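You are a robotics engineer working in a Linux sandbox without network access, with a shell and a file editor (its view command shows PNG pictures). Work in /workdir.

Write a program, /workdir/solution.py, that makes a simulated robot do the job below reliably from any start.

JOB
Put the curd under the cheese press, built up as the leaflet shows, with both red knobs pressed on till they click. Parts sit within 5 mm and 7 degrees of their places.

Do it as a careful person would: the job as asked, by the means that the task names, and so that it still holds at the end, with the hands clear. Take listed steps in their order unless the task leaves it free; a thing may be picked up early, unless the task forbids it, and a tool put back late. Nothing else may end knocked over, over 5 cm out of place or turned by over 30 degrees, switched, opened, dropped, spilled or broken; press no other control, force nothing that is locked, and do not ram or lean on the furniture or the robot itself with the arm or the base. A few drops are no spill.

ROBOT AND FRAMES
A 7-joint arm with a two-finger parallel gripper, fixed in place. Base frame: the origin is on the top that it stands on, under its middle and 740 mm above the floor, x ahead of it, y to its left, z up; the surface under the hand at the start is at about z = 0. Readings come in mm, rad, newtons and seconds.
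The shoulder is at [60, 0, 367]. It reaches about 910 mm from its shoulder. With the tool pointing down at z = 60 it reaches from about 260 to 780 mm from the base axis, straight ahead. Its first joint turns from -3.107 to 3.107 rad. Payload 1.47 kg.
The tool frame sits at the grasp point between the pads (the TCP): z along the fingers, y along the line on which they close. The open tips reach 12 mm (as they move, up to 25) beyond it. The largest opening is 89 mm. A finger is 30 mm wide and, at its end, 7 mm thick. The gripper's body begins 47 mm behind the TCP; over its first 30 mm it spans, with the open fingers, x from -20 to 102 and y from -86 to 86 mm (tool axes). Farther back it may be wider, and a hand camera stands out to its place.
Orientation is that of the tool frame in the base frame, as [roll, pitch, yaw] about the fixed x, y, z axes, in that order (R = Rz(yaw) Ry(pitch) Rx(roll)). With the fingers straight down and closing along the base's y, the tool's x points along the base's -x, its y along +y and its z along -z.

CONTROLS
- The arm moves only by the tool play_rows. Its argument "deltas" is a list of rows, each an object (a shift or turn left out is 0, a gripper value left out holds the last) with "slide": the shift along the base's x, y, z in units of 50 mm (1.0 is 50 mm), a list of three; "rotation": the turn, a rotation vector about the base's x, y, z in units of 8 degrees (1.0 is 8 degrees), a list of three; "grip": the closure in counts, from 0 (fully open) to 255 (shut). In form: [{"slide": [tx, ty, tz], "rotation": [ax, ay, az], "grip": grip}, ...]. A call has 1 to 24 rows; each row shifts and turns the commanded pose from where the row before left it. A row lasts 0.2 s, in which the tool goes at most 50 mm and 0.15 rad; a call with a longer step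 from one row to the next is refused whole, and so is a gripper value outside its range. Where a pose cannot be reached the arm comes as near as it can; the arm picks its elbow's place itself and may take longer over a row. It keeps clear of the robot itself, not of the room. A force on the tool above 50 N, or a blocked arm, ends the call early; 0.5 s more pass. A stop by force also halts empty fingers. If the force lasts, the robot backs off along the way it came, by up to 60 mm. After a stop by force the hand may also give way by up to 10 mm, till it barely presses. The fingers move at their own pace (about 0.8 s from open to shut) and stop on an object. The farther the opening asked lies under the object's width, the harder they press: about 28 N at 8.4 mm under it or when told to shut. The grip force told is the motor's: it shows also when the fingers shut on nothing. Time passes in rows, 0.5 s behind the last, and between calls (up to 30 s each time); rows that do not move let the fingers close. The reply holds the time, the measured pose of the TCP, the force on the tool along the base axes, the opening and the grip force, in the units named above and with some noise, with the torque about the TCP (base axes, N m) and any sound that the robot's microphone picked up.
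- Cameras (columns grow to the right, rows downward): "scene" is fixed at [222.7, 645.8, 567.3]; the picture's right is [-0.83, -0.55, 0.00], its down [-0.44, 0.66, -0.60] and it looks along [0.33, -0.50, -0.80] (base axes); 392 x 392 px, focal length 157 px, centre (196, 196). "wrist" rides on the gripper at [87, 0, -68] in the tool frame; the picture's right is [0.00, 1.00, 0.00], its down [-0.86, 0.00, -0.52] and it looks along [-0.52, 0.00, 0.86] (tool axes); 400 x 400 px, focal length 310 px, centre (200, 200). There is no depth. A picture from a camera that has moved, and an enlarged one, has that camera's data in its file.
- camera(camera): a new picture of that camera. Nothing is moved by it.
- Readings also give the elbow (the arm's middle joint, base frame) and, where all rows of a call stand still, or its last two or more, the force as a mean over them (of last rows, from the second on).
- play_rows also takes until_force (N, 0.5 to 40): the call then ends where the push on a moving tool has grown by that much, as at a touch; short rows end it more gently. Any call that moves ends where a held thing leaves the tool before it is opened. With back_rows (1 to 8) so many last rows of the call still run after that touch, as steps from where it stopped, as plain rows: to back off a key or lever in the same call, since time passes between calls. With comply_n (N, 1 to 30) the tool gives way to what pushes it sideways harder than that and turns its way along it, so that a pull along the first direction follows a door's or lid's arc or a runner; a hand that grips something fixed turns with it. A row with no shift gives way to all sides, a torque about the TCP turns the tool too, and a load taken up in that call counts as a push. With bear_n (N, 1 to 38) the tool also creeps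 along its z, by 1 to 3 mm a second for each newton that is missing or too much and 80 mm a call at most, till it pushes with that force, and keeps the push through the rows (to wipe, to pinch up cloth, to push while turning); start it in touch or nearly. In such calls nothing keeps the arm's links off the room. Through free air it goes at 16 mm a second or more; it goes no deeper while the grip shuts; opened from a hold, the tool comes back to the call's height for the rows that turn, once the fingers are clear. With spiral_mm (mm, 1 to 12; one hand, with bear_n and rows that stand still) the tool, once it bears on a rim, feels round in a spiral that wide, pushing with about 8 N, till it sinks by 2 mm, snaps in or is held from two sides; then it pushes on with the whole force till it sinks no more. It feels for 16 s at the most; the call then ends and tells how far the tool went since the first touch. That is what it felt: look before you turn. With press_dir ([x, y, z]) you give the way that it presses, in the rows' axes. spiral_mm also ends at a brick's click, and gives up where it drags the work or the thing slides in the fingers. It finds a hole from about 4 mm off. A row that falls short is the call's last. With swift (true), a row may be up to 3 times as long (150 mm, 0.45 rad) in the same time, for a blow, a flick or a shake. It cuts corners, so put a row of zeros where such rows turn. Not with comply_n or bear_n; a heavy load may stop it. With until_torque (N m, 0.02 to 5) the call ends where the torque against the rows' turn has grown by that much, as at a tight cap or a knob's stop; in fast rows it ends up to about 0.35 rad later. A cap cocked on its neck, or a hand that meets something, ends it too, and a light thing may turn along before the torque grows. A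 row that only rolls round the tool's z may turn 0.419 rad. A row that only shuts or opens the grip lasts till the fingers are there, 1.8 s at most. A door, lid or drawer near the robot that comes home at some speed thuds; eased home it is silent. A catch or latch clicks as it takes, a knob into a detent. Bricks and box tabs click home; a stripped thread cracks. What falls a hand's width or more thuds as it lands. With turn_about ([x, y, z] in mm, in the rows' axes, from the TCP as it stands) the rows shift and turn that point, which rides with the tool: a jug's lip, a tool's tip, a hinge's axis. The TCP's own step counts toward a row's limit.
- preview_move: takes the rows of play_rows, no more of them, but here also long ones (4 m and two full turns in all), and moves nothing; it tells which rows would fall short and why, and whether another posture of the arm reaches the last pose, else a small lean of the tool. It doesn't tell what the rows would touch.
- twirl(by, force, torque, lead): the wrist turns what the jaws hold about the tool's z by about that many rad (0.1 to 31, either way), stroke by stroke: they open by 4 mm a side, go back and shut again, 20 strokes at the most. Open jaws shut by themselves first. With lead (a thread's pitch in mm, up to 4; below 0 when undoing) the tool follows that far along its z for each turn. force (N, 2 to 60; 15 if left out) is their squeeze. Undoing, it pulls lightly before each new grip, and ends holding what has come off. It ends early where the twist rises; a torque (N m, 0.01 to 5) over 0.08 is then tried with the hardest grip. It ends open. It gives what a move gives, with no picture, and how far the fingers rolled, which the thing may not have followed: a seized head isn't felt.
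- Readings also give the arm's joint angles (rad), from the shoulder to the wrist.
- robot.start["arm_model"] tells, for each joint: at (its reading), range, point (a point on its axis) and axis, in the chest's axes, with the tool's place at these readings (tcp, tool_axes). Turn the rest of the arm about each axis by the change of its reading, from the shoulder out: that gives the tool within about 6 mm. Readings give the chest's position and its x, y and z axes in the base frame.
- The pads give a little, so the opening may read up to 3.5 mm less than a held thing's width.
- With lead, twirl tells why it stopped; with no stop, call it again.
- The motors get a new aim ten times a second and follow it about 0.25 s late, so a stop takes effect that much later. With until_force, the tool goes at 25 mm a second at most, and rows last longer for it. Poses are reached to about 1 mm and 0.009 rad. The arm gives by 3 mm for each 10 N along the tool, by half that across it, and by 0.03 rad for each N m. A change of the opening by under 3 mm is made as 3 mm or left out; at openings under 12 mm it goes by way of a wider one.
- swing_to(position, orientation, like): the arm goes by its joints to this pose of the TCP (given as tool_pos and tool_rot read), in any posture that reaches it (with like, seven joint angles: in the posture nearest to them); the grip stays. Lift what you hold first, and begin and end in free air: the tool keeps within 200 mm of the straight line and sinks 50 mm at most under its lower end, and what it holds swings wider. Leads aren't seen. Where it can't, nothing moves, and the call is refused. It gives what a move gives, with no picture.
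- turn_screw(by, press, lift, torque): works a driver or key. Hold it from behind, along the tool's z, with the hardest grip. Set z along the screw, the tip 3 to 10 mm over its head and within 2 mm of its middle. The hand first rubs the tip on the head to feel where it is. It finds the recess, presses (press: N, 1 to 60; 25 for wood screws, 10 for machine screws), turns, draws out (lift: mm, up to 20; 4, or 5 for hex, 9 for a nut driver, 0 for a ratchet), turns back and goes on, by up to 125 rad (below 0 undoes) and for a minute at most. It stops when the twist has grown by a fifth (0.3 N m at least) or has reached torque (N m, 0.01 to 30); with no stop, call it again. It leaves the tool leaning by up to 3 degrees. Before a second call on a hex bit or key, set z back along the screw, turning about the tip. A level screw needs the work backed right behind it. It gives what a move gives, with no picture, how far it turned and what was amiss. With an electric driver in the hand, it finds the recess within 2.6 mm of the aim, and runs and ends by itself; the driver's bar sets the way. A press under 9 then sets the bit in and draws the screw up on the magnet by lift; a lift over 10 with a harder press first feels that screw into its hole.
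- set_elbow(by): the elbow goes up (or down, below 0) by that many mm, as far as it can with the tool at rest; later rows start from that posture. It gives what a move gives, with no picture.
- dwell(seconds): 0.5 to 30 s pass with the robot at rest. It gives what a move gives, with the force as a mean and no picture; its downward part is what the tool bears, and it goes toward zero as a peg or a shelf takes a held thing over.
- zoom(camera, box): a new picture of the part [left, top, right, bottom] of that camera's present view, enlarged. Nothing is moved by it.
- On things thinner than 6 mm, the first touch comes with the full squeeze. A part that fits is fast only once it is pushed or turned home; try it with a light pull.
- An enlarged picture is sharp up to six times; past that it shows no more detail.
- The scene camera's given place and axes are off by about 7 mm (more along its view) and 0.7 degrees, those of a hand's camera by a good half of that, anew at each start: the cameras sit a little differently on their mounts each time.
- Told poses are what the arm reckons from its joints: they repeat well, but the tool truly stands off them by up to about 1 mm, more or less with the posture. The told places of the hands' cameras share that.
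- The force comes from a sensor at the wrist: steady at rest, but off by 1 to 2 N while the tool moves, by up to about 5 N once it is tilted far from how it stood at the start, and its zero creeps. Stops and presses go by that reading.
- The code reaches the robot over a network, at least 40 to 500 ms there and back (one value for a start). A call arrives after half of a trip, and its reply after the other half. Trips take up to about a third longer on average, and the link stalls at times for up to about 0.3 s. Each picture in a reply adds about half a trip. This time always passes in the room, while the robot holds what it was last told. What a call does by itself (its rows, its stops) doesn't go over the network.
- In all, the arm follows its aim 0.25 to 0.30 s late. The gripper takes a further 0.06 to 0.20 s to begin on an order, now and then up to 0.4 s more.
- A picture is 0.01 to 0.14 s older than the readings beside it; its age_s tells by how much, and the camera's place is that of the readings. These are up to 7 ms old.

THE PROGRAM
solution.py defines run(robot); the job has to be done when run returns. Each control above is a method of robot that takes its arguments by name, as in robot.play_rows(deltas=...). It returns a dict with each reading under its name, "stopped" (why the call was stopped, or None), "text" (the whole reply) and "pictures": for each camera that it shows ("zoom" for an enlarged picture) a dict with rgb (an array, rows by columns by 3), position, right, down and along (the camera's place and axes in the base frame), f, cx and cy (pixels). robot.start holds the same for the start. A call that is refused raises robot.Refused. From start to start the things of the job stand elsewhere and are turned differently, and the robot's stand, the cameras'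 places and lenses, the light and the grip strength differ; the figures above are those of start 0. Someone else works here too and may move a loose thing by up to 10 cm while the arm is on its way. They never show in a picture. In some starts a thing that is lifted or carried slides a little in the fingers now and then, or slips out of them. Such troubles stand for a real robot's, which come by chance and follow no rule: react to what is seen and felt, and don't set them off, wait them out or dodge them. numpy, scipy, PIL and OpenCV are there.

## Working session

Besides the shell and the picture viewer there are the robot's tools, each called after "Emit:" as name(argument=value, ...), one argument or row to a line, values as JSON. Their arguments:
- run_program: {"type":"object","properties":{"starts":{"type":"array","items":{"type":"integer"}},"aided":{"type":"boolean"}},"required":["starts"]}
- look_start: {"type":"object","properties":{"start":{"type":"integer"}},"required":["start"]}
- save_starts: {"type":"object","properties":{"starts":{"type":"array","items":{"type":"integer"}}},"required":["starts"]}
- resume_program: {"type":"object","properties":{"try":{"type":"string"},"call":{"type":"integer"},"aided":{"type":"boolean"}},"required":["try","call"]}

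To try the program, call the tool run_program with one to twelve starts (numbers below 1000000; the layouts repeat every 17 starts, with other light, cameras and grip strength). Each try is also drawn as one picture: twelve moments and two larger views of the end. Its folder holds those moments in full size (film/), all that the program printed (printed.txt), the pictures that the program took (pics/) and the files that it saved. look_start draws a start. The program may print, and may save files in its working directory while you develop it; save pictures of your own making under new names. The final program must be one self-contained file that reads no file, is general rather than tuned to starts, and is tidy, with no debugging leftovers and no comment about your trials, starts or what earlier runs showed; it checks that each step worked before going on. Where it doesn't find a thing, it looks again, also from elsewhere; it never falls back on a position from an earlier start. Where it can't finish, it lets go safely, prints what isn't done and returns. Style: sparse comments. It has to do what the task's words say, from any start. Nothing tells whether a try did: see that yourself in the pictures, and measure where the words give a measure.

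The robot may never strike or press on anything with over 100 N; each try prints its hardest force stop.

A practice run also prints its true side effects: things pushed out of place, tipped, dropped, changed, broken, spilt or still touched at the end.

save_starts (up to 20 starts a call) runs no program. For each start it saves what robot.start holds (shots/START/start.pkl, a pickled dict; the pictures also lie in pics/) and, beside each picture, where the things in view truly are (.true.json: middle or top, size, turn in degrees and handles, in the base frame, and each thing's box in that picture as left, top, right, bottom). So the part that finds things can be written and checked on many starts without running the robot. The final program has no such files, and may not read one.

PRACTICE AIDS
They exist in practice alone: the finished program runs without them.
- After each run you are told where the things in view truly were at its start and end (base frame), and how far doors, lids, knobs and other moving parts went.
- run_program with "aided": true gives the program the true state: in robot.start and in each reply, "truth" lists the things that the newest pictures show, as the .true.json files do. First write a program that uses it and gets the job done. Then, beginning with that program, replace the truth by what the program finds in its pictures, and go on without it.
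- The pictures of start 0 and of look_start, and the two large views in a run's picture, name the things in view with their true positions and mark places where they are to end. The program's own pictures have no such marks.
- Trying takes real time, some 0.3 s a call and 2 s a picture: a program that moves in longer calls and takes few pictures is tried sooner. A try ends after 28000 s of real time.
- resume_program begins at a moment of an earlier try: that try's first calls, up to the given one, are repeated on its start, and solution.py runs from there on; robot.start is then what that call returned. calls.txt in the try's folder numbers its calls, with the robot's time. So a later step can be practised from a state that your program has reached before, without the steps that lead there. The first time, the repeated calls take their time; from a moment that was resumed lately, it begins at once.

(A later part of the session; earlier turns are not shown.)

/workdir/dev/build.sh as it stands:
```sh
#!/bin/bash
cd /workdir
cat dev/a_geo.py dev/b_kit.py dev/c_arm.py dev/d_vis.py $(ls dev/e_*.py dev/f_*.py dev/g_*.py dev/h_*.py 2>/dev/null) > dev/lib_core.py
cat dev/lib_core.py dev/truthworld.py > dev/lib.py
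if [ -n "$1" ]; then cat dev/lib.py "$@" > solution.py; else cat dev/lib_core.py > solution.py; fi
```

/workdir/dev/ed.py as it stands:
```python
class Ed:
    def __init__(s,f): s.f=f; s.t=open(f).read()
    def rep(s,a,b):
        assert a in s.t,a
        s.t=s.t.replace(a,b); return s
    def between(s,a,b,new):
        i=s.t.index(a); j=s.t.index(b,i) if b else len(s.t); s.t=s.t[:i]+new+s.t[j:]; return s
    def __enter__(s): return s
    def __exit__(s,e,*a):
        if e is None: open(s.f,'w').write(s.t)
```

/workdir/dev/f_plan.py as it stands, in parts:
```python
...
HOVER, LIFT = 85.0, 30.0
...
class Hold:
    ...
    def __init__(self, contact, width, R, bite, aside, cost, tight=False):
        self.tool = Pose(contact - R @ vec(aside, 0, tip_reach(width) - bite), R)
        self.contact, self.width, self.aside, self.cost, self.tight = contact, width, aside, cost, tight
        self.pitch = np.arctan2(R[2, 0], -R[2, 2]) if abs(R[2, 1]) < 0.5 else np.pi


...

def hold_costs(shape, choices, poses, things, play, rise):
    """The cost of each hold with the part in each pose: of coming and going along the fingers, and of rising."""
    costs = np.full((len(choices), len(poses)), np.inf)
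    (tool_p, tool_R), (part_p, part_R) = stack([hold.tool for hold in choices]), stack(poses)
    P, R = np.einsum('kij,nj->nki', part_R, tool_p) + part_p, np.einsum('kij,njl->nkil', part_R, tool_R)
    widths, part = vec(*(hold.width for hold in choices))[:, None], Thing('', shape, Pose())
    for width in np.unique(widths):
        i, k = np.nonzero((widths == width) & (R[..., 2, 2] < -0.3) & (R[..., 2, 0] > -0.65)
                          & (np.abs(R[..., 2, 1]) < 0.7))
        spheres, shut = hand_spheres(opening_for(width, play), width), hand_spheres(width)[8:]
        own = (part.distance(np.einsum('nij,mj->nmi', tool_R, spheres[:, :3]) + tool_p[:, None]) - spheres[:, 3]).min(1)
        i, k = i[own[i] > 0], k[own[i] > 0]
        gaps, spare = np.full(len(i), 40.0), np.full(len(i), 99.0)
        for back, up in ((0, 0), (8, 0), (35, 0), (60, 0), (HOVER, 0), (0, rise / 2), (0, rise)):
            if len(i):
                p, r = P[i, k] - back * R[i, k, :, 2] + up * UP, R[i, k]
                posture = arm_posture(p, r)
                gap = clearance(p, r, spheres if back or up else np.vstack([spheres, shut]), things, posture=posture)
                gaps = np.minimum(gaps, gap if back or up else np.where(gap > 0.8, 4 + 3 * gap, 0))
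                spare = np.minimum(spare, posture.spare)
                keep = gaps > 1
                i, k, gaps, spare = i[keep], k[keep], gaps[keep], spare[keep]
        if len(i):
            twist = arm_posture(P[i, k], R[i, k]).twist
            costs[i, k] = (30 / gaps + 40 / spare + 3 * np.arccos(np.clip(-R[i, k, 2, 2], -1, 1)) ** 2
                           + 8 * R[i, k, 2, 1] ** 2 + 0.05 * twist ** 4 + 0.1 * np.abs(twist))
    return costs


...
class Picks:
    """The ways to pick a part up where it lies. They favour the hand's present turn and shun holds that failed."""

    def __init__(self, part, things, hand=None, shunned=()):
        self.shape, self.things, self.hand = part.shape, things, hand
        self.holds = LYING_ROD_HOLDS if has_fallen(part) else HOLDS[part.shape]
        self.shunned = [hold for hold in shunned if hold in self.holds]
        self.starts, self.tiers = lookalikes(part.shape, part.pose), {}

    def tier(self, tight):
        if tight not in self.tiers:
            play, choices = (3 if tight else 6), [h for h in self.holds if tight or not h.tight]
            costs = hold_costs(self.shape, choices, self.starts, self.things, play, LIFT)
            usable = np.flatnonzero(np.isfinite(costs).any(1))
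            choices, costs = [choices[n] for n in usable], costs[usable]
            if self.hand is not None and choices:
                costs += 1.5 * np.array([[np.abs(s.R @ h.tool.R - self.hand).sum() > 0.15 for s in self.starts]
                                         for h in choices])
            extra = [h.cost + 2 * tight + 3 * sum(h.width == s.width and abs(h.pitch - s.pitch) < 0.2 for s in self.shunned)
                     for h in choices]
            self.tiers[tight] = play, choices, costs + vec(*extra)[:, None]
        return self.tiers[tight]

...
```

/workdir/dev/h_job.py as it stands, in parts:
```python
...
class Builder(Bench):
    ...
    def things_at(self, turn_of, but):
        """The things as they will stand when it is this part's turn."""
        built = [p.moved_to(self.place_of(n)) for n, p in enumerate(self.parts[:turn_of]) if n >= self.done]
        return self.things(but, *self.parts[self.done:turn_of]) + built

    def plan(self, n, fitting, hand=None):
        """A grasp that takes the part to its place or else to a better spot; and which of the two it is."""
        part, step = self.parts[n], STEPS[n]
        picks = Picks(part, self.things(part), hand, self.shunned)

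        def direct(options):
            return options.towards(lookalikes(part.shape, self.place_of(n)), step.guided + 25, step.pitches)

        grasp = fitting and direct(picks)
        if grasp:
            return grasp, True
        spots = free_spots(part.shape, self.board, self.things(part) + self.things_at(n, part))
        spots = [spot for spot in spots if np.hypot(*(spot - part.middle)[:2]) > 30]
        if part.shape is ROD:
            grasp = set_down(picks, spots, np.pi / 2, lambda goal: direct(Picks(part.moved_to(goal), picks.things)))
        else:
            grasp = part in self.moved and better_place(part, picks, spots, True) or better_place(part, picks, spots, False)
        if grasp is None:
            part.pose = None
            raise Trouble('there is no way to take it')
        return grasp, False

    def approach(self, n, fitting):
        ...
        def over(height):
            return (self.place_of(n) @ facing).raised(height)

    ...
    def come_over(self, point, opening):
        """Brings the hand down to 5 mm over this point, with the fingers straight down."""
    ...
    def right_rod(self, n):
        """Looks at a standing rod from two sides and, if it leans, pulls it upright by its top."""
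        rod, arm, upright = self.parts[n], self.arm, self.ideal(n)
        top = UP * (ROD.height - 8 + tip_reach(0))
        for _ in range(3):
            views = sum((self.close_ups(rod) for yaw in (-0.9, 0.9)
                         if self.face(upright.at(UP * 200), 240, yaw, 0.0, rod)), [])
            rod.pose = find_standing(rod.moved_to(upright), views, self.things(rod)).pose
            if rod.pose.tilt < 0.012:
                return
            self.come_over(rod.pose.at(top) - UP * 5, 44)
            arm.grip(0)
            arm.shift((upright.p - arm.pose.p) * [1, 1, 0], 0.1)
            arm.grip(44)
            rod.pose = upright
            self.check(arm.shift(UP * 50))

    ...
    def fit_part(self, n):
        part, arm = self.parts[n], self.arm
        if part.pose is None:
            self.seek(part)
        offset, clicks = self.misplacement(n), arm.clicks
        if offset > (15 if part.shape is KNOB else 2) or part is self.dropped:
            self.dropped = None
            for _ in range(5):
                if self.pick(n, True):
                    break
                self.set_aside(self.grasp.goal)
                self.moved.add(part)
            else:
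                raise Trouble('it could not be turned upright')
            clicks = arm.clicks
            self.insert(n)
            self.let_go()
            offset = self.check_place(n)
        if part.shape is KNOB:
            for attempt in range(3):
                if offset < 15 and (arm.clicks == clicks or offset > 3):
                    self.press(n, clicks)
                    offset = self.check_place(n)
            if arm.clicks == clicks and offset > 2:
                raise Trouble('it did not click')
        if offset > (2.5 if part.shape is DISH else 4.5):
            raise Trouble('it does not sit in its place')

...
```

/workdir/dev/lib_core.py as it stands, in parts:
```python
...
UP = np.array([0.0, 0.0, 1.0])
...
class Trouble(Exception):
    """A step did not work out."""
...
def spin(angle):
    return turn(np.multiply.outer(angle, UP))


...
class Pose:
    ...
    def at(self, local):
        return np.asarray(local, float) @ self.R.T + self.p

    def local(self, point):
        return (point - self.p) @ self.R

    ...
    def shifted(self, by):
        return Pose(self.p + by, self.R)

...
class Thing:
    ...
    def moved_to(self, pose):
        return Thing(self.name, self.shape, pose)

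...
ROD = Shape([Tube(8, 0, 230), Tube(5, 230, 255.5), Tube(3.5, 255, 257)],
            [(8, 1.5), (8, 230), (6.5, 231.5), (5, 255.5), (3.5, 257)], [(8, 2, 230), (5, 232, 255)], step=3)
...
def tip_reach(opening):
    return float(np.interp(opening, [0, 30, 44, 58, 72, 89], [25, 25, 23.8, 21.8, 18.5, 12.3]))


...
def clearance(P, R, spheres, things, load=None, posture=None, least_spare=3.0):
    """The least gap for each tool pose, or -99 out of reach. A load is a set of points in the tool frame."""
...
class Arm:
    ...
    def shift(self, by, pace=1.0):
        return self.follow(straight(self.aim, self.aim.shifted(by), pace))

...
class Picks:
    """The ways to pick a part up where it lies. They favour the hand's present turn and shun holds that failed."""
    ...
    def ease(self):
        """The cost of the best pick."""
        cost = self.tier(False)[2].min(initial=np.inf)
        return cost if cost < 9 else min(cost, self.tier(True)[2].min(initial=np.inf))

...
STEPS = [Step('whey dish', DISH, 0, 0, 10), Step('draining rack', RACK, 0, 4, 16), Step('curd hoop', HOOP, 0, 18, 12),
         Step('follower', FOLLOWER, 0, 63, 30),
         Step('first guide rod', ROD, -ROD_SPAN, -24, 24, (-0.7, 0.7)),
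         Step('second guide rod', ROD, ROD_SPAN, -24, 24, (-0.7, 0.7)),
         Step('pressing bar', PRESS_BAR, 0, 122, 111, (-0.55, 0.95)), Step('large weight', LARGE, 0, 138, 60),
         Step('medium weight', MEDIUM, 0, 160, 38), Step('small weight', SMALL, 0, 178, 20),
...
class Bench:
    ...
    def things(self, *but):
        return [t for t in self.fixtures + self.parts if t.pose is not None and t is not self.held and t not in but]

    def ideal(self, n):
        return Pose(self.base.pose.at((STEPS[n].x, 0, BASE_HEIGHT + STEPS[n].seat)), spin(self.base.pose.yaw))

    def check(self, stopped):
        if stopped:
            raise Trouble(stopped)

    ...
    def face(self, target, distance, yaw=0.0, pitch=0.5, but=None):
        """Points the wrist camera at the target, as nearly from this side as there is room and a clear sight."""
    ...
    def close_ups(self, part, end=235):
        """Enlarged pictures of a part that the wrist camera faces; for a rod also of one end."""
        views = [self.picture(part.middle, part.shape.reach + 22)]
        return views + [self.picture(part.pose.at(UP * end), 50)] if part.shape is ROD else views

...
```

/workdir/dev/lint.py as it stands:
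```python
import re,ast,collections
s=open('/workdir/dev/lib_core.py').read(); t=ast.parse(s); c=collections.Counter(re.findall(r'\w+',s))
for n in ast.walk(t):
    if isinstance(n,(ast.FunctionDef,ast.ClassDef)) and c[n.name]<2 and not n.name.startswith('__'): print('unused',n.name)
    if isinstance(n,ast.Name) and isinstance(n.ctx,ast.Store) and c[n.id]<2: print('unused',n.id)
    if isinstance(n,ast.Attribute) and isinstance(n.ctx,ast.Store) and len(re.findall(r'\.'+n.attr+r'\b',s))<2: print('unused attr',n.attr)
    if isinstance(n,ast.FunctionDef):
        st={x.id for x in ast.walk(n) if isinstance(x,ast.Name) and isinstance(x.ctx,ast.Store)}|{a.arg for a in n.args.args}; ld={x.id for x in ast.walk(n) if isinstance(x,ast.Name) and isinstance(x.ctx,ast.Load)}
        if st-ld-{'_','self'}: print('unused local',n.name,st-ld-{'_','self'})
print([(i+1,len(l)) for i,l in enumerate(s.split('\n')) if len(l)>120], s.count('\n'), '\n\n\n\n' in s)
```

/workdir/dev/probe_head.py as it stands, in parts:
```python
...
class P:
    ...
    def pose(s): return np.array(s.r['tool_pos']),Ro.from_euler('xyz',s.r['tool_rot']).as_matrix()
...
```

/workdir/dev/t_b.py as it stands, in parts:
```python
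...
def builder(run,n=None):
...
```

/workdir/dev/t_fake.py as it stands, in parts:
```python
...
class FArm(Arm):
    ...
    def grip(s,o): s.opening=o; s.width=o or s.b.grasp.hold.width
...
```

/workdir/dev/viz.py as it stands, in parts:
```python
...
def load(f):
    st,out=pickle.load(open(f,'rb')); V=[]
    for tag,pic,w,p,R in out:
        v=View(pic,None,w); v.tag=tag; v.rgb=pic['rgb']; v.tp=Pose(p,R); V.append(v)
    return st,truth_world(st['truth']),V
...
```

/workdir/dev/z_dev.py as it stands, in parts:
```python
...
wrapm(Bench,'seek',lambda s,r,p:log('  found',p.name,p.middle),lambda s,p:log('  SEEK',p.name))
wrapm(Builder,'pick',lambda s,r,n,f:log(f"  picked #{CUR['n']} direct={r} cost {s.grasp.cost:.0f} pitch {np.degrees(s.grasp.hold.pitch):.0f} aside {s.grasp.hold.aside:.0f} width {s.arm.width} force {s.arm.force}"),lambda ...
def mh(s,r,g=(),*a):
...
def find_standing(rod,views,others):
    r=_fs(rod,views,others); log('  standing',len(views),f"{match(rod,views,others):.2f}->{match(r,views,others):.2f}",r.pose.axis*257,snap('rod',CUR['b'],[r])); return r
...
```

```bash
cd /workdir/dev && grep -v "steer\|confirm" ../runs/029_start83/log.txt | cut -c1-190; cat /tmp/f2.txt
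```

```text
 761.1   standing 4 0.14->0.54 [ 13.9  16.8 256.1] pic1 like 0.62 err[-0.3  0.5 -1.9] tilt 4.9/5
 786.6   standing 4 0.40->0.60 [  1.1  -0.4 257. ] pic3 like 0.68 err[-0.5 -0.  -1.5] tilt 0.3/0
 799.8   standing 4 0.14->0.49 [  1.8  17.  256.4] pic5 like 0.49 err[-0.2  0.5 -1.8] tilt 3.8/4
 828.4   standing 4 0.42->0.62 [ -0.1   0.8 257. ] pic7 like 0.70 err[-0.1  0.4 -1.5] tilt 0.2/0
 828.4 PICK first knob #61
 852.9   picked #75 direct=True cost 10 pitch 0 aside 0 width 25.1 force [ 0.7 -0.1 -1.1]
 862.3   held True pic10 like 0.72 err[-0.3 -0.3 -1.2] tilt 0.2/0 like 0.07 err[ 0.5 -7.  -1.5] tilt 0.3/3 d [-0.2  0.2  0.1] [ 0.2 -0.1  0. ] guides [0. 0. 0.]
 863.8   held True pic11 like 0.74 err[-0.5 -0.9 -0.8] tilt 0.5/1 like 0.00 err[ 0.5 -7.  -1.5] tilt 0.3/3 d [-0.2 -0.  -0.1] [-0.1  0.1  0. ] guides [0. 0. 0.]
 866.6    # 87 play_rows stopped in row 6: touch  F [0.6, 0.0, -0.2] w 25.1
 870.0   held True pic12 like 0.68 err[-0.3 -0.3 -1.1] tilt 0.4/1 like 0.09 err[ 0.5 -7.  -1.5] tilt 0.3/3 d [0.  0.2 0.3] [ 0.1 -0.1 -0. ] guides [0. 0. 0.]
 871.3   held True pic13 like 0.75 err[ 0.1 -0.2 -1.3] tilt 0.3/0 like 0.00 err[ 0.5 -7.  -1.5] tilt 0.3/3 d [0.  0.1 0.2] [ 0. -0. -0.] guides [0. 0. 0.]
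 875.0    # 96 play_rows stopped in row 6: touch  F [0.7, 0.0, -0.1] w 25.1
 876.9    # 97 play_rows  {'the tool went since the ': [-0.9, -0.4, 0.0]} F [0.6, -0.1, 7.2] w 25.1
 895.5   held True pic14 like 0.72 err[ 0.1 -0.1 -1.2] tilt 0.1/0 like 0.09 err[ 0.5 -6.  -1.5] tilt 0.3/3 d [ 0.1 -0.   0.1] [ 0. -0. -0.] guides [0. 0. 0.]
 896.8   held True pic15 like 0.71 err[ 0.1  0.2 -0.7] tilt 0.1/0 like 0.00 err[ 0.5 -6.  -1.5] tilt 0.3/3 d [-0.2 -0.4 -0.3] [-0.2  0.1  0. ] guides [0. 0. 0.]
 899.6    # 105 play_rows stopped in row 6: touch  F [0.3, 0.0, 0.0] w 25.1
 901.5    # 106 play_rows  {'the tool went since the ': [-1.0, -0.8, 0.0]} F [0.5, 0.0, 6.4] w 25.1
 920.0   held True pic16 like 0.72 err[-0.2  0.3 -0.7] tilt 0.6/1 like 0.32 err[ 0.3 -4.  -1.5] tilt 0.3/2 d [0.  0.3 0.1] [ 0.2 -0.1  0. ] guides [-0.1  0.   0. ]
 921.3   held True pic17 like 0.71 err[-0.  -0.8 -1. ] tilt 0.6/0 like 0.00 err[ 0.3 -4.  -1.5] tilt 0.3/2 d [0.  0.2 0.2] [0.1 0.1 0. ] guides [0. 0. 0.]
 924.1    # 114 play_rows stopped in row 6: touch  F [0.4, -0.4, -0.4] w 25.1
 926.0    # 115 play_rows  {'the tool went since the ': [-0.8, -1.2, 0.0]} F [0.3, 0.0, 7.2] w 25.1
 944.6   TROUBLE #116 it does not go in ['build', 'fit_part', 'g', 'insert']
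 956.6   held True pic18 like 0.73 err[-0.4  0.3 -1.1] tilt 0.1/0 d [-0.  -0.2  0.1] [-0.   0.1  0. ] guides
 957.7    # 127 play_rows stopped in row 10: touch  F [0.7, -0.5, -0.4] w 25.1
 963.3   set aside at [-169.7 -174.1   13.3] 0
 971.8   standing 4 0.12->0.59 [ -0.3   5.2 256.9] pic20 like 0.62 err[-0.2  0.8 -1.5] tilt 1.2/1
 997.1   standing 4 0.36->0.56 [  0.1   1.  257. ] pic22 like 0.67 err[-0.3 -0.4 -1.5] tilt 0.2/0
1010.4   standing 4 0.18->0.56 [ -0.1   5.3 256.9] pic24 like 0.56 err[-0.1  0.7 -1.6] tilt 1.2/1
1039.2   standing 4 0.45->0.63 [  0.4   0.7 257. ] pic26 like 0.72 err[ 0.1  0.3 -1.5] tilt 0.2/0
1039.2 PICK first knob #189
1068.1   picked #207 direct=True cost 12 pitch -15 aside 0 width 25.1 force [ 0.5 -0.3 -1.1]
1077.5   held True pic29 like 0.68 err[ 0.7  0.6 -1.5] tilt 0.3/0 like 0.19 err[-0.3 -1.4 -1.5] tilt 0.2/1 d [ 0.4  0.4 -0.2] [ 0.2 -0.1 -0.1] guides [0. 0. 0.]
1079.1   held True pic30 like 0.69 err[ 0.1  0.6 -1. ] tilt 0.2/0 like 0.24 err[-0.3 -1.4 -1.5] tilt 0.2/1 d [ 0.4 -0.2 -0.2] [-0.1  0.1  0. ] guides [0. 0. 0.]
1082.8    # 221 play_rows stopped in row 14: touch  F [0.5, 0.0, 0.1] w 25.1
1086.2   inserted [-0.5 -1.3  1.7] [0.5 0.  0.1]
1089.4   offset 1.7 pic31 like 0.80 err[-0.2  0.4 -0.9] tilt 0.1/0 off [-0.2  0.3  1.6]
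1103.8    # 238 play_rows  {'heard': 'snap'} F [1.1, -0.2, 14.1] w 0.0
1109.3   pressed 1 #240
1109.3   offset 1.6 pic32 like 0.79 err[-0.5 -0.6 -0.1] tilt 0.3/0 off [-0.5  0.2  1.5]
1109.3 PICK second knob #241
1138.5   picked #259 direct=False cost 30 pitch 98 aside -8 width 26.1 force [ 0.7 -0.3 -1.2]
1169.7   held True pic35 like 0.83 err[ 1.  -0.3 -0.9] tilt 25.6/25 d [-0.4  0.4  0.1] [-0.   0.1  0.3] guides
1170.8    # 283 play_rows stopped in row 13: touch  F [0.9, -0.2, -0.3] w 26.1
1177.0   set aside at [-359.3 -184.5   19.7] 26
1177.0 PICK second knob #285
1202.7   picked #302 direct=True cost 10 pitch 0 aside 0 width 26.1 force [ 1.  -0.4 -1.3]
1215.8   held True pic38 like 0.69 err[-0.1 -0.2 -0.7] tilt 0.4/0 like 0.07 err[ 0.1 -0.7 -1.5] tilt 0.2/1 d [ 0.  -0.   0.2] [ 0.2 -0.1  0. ] guides [0. 0. 0.]
1217.3   held True pic39 like 0.68 err[ 0.1  0.  -0.8] tilt 0.3/0 like 0.01 err[ 0.1 -0.7 -1.5] tilt 0.2/1 d [-0.1  0.2 -0.3] [0.2 0.1 0. ] guides [0. 0. 0.]
1218.4    # 315 play_rows stopped in row 14: touch  F [0.9, -0.3, 0.2] w 26.1
1221.8   inserted [ 0.6 -0.   2.4] [ 0.9 -0.3  0.2]
1225.0   offset 2.5 pic40 like 0.81 err[-0.3 -0.1 -0.2] tilt 0.2/0 off [ 0.7 -0.2  2.4]
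1241.2    # 335 play_rows  {'heard': 'snap'} F [0.3, -0.2, 22.0] w 0.0
1247.2   pressed 2 #337
1247.2   offset 2.3 pic41 like 0.77 err[ 0.9 -0.4  0.5] tilt 0.1/0 off [ 0.9 -0.5  2. ]
1261.3   standing 4 0.21->0.55 [  0.    2.9 257. ] pic43 like 0.53 err[-0.4 -0.5 -1.5] tilt 0.7/0
1279.3   standing 4 0.53->0.53 [  0.   0. 257.] pic45 like 0.35 err[-0.1  0.  -1.6] tilt 0.0/0
1288.5 off 1 0 2 3 2 1 2 3 3 2 2 3 1
0 2 ok 55s
1 2 ok 33s
2 2 ok 28s
3 2 ok 33s
4 2 ok 30s
5 2 ok s7 s12 46s
6 2 ok s7 s12 s12 50s
7 2 ok 56s
8 2 ok s7 s12 45s
9 2 ok 29s
10 2 ok 26s
11 2 ok 28s
12 2 ok s11 s12 s12 63s
13 2 ok 29s
14 2 ok s11 44s
15 2 ok 39s
16 2 ok s12 45s
0 4 ok 58s
1 4 ok 41s
2 4 ok 27s
3 4 ok 40s
4 4 ok 36s
5 4 ok s7 s11 s8 46s
6 4 ok s7 31s
7 4 ok s7 53s
8 4 ok s12 43s
9 4 ok 28s
10 4 ok s12 36s
11 4 ok 28s
12 4 ok s11 s12 63s
13 4 ok s12 s12 45s
14 4 ok s11 51s
```

```bash
cd /workdir/dev && python - <<'E'
from ed import Ed
with Ed('h_job.py') as e:
    e.between("    def right_rod(","    def fit_part(",'''    def leans(self, n):
        """Looks at a standing rod from two sides; tells whether it leans."""
        rod, upright = self.parts[n], self.ideal(n)
        views = sum((self.close_ups(rod) for yaw in (-0.9, 0.9) if self.face(upright.at(UP * 200), 240, yaw, 0.0, rod)), [])
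        rod.pose = find_standing(rod.moved_to(upright), views, self.things(rod)).pose
        return rod.pose.tilt > 0.01

    def right_rods(self):
        """Pulls leaning rods upright by their tops, in turn, since righting one may push the other over."""
        arm, rods, upright = self.arm, [n for n in range(self.done) if STEPS[n].shape is ROD], set()
        for n in rods * 5:
            if n in upright or not self.leans(n):
                upright.add(n)
                continue
            self.come_over(self.parts[n].pose.at(UP * ROD.height) + UP * (tip_reach(0) - 13), 44)
            arm.grip(0)
            arm.shift((self.ideal(n).p - arm.pose.p) * [1, 1, 0], 0.1)
            arm.grip(44)
            self.parts[n].pose, upright = self.ideal(n), set()
            self.check(arm.shift(UP * 50))

''')
E
./build.sh dev/z_dev.py; grep -B6 -A12 "no way" ../runs/027_start71/log.txt | cut -c1-170
cat > t_marg.py <<'E'
from t_fake import *
import t_fake
from t_b import builder
Trouble.__init__=Exception.__init__
rng=np.random.default_rng(0)
for run,n in (('027_start71',12),('015_start3',12),('020_start38',12),('019_start23',12),('017_start8',12),('019_start13',12),('027_start80',12),('027_start82',12),('027_start83',11),('027_start83',12),('027_start92',7)):
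    S=pickle.load(open(f'/workdir/runs/{run}/states.pkl','rb'))
    b=builder(run,min(S)); 
    for k in range(4): b.parts[k].pose=b.ideal(k)
    b.done=4; out=[]
    p=b.parts[n]; P0,L0=p.pose,b.leaflet.pose
    for i in range(6):
        m=P0.at(p.shape.middle); R=spin(rng.normal(0,0.04))@P0.R
        p.pose=Pose(m+rng.normal(0,0.8,3)*[1,1,0.6]-R@p.shape.middle,R); b.leaflet.pose=L0.shifted(rng.normal(0,2,3)*[1,1,0])
        out.append((Picks(p,b.things(p)).ease(),Picks(p,b.things_at(n,p)).ease()))
    print(run,n,b.board.pose.local(p.middle).round(),round(np.degrees(P0.tilt)),np.array(out).T.round().tolist(),flush=True)
E
python t_marg.py
```

```text
 583.9    # 391 play_rows  {'heard': 'snap'} F [-0.7, -0.3, 21.5] w 0.0
 589.8   pressed 1 #393
 589.8   offset 2.0 pic58 like 0.78 err[ 0.3 -0.4  0.8] tilt 0.2/0 off [-0.9 -0.6  1.7]
 589.8 PICK second knob #394
 604.6   confirm True pic59 like 0.66 err[-0.3 -0.4 -1. ] tilt 88.2/90
 614.4   confirm True pic60 like 0.78 err[-0.4 -0.2 -1.3] tilt 89.1/90
 614.4   TROUBLE #410 there is no way to take it ['g', 'pick', 'approach', 'plan']
 614.4   SEEK second knob
 677.9   confirm True pic61 like 0.75 err[ 0.2 -0.3 -0.8] tilt 90.2/90
 677.9   found second knob [219.2 569.7  12.2]
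 677.9 PICK second knob #452
 686.7   confirm True pic62 like 0.48 err[ 5.4 -0.  -0.2] tilt 92.8/90
 698.1   confirm True pic63 like 0.73 err[ 0.3 -0.4 -0.8] tilt 90.0/90
 703.9   confirm True pic64 like 0.79 err[-0.3 -0.4 -1. ] tilt 89.2/90
 709.4   steer 1 [-0.2  0.4 -1.1] rot [0.3 0.1 0. ]
 715.1   picked #472 direct=False cost 26 pitch -105 aside 4 width 25.2 force [-0.5  0.3 -0.3]
 733.1   held True pic65 like 0.81 err[ 0.4 -0.8 -1.1] tilt 90.4/91 d [ 0.1 -0.1  0.1] [-0.   0.4 -0. ] guides
 734.1    # 488 play_rows stopped in row 13: touch  F [-0.9, -0.2, 0.1] w 25.2
 740.3   set aside at [-345.1 -186.2   26.2] 90
027_start71 12 [269. 116.  12.] 90 [[inf, inf, inf, inf, inf, inf], [14.0, 30.0, inf, 15.0, 25.0, inf]]
015_start3 12 [271. 116.  15.] 89 [[inf, inf, inf, inf, inf, inf], [inf, 16.0, 16.0, inf, inf, 12.0]]
020_start38 12 [290. 112.  14.] 0 [[10.0, 12.0, 10.0, 13.0, 13.0, 9.0], [10.0, 12.0, 10.0, 13.0, 12.0, 9.0]]
019_start23 12 [245. 127.  16.] 134 [[8.0, 7.0, 5.0, 5.0, 5.0, 6.0], [5.0, 5.0, 5.0, 5.0, 4.0, 5.0]]
017_start8 12 [241. 167.  14.] 90 [[29.0, 33.0, inf, inf, 26.0, 27.0], [29.0, 33.0, inf, inf, 26.0, 20.0]]
019_start13 12 [245. 141.  12.] 180 [[8.0, 7.0, 8.0, 8.0, 9.0, 8.0], [6.0, 5.0, 6.0, 5.0, 7.0, 6.0]]
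027_start80 12 [ 314. -195.   25.] 0 [[14.0, 15.0, 15.0, 13.0, 15.0, 15.0], [inf, inf, inf, inf, inf, inf]]
027_start82 12 [403. -16.  15.] 38 [[inf, inf, inf, inf, inf, inf], [22.0, 21.0, 21.0, 21.0, 22.0, 20.0]]
027_start83 11 [434. -22.   9.] 180 [[22.0, 24.0, inf, 25.0, 22.0, 24.0], [10.0, 10.0, 10.0, 10.0, 10.0, 10.0]]
027_start83 12 [411.  31.  11.] 90 [[inf, inf, inf, inf, inf, inf], [13.0, 13.0, 12.0, 13.0, 12.0, 12.0]]
027_start92 7 [407. -91.  19.] 19 [[inf, inf, inf, inf, inf, inf], [15.0, 17.0, 18.0, 19.0, 21.0, 15.0]]
```

```bash
cd /workdir/dev && python - <<'E'
from ed import Ed
with Ed('f_plan.py') as e:
    e.rep("things, play, rise):","things, play, rise, daring=0.0):")
    e.rep("""                gap = clearance(p, r, spheres if back or up else np.vstack([spheres, shut]), things, posture=posture)
""","""                hand = spheres if back or up else np.vstack([spheres, shut])
                gap = clearance(p, r, hand, things, posture=posture) + daring
""")
    e.between('''    """The ways to pick a part up''',"        self.holds = LYING",'''    """The ways to pick a part up where it lies. They favour the hand's present turn and shun holds that failed.

    Daring is how much of the hand's margin they may use up."""

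    def __init__(self, part, things, hand=None, shunned=(), daring=0.0):
        self.shape, self.things, self.hand, self.daring = part.shape, things, hand, daring
''')
    e.rep("self.starts, self.things, play, LIFT)","self.starts, self.things, play, LIFT, self.daring)")
with Ed('h_job.py') as e:
    e.rep("def plan(self, n, fitting, hand=None):","def plan(self, n, fitting, hand=None, daring=0.0):")
    e.rep("hand, self.shunned)\n","hand, self.shunned, daring)\n")
    e.rep("""        if grasp is None:
            part.pose = None
            raise Trouble('there is no way to take it')
        return grasp, False
""","""        if grasp:
            return grasp, False
        if daring < 3:
            return self.plan(n, fitting, hand, daring + 1)
        part.pose = None
        raise Trouble('there is no way to take it')
""")
with Ed('t_marg.py') as e:
    e.between("for run,n in","    S=pick","for run,n in (('027_start71',12),('015_start3',12),('017_start8',12)):\n")
    e.between("        out.append(","    print(run","        out.append([Picks(p,b.things_at(n,p),daring=d).ease() for d in (0,1,2,3)])\n")
    e.rep("range(6)","range(10)")
E
./build.sh dev/z_dev.py; python t_marg.py; tail -n 2 /tmp/f2.txt
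```

```text
027_start71 12 [269. 116.  13.] 90 [[14.0, 30.0, inf, 15.0, 25.0, inf, inf, inf, 16.0, inf], [13.0, 14.0, inf, 14.0, 13.0, 19.0, inf, 15.0, 14.0, 20.0], [12.0, 12.0, 15.0, 12.0, 13.0, 15.0, 14.0, 13.0, 13.0, 15.0], [8.0, 10.0, 9.0, 10.0, 8.0, 9.0, 13.0, 12.0, 12.0, 8.0]]
015_start3 12 [270. 116.  15.] 89 [[inf, 12.0, 14.0, inf, 27.0, inf, inf, 13.0, 16.0, inf], [inf, 11.0, 12.0, 17.0, 13.0, inf, inf, 11.0, 12.0, 12.0], [13.0, 11.0, 8.0, 11.0, 8.0, 14.0, 13.0, 11.0, 11.0, 8.0], [9.0, 7.0, 7.0, 8.0, 7.0, 8.0, 8.0, 7.0, 11.0, 7.0]]
017_start8 12 [241. 167.  14.] 90 [[30.0, 17.0, 13.0, inf, 29.0, 33.0, inf, inf, 26.0, 20.0], [18.0, 15.0, 13.0, 38.0, 19.0, 18.0, inf, 36.0, 20.0, 17.0], [15.0, 14.0, 12.0, 19.0, 16.0, 16.0, inf, 21.0, 16.0, 15.0], [14.0, 13.0, 11.0, 16.0, 14.0, 14.0, 27.0, 17.0, 15.0, 13.0]]
15 4 ok s12 48s
16 4 ok 38s
```

```bash
cd /workdir/dev && python - <<'E'
from ed import Ed
with Ed('h_job.py') as e:
    e.rep("""            for attempt in range(3):
                if offset < 15""","""            for _ in range(3):
                if offset < 15""")
with Ed('f_plan.py') as e:
    e.rep("self.contact, self.width, self.aside, self.cost, self.tight = contact, width, aside, cost, tight","self.contact, self.width, self.cost, self.tight = contact, width, cost, tight")
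with Ed('z_dev.py') as e:
    e.rep(" aside {s.grasp.hold.aside:.0f}"," tight {s.grasp.hold.tight}")
E
./build.sh dev/z_dev.py; python lint.py; python t_fake.py 0 16
```

```text
unused run
[(151, 123), (296, 121), (454, 121), (540, 121), (709, 121), (829, 121), (836, 124), (967, 121), (1013, 126), (1014, 122), (1097, 122), (1124, 124), (1206, 124), (1356, 123), (1492, 125), (1601, 124), (1715, 127), (1791, 124), (1903, 122)] 1903 False
16 0 ok 73s
```

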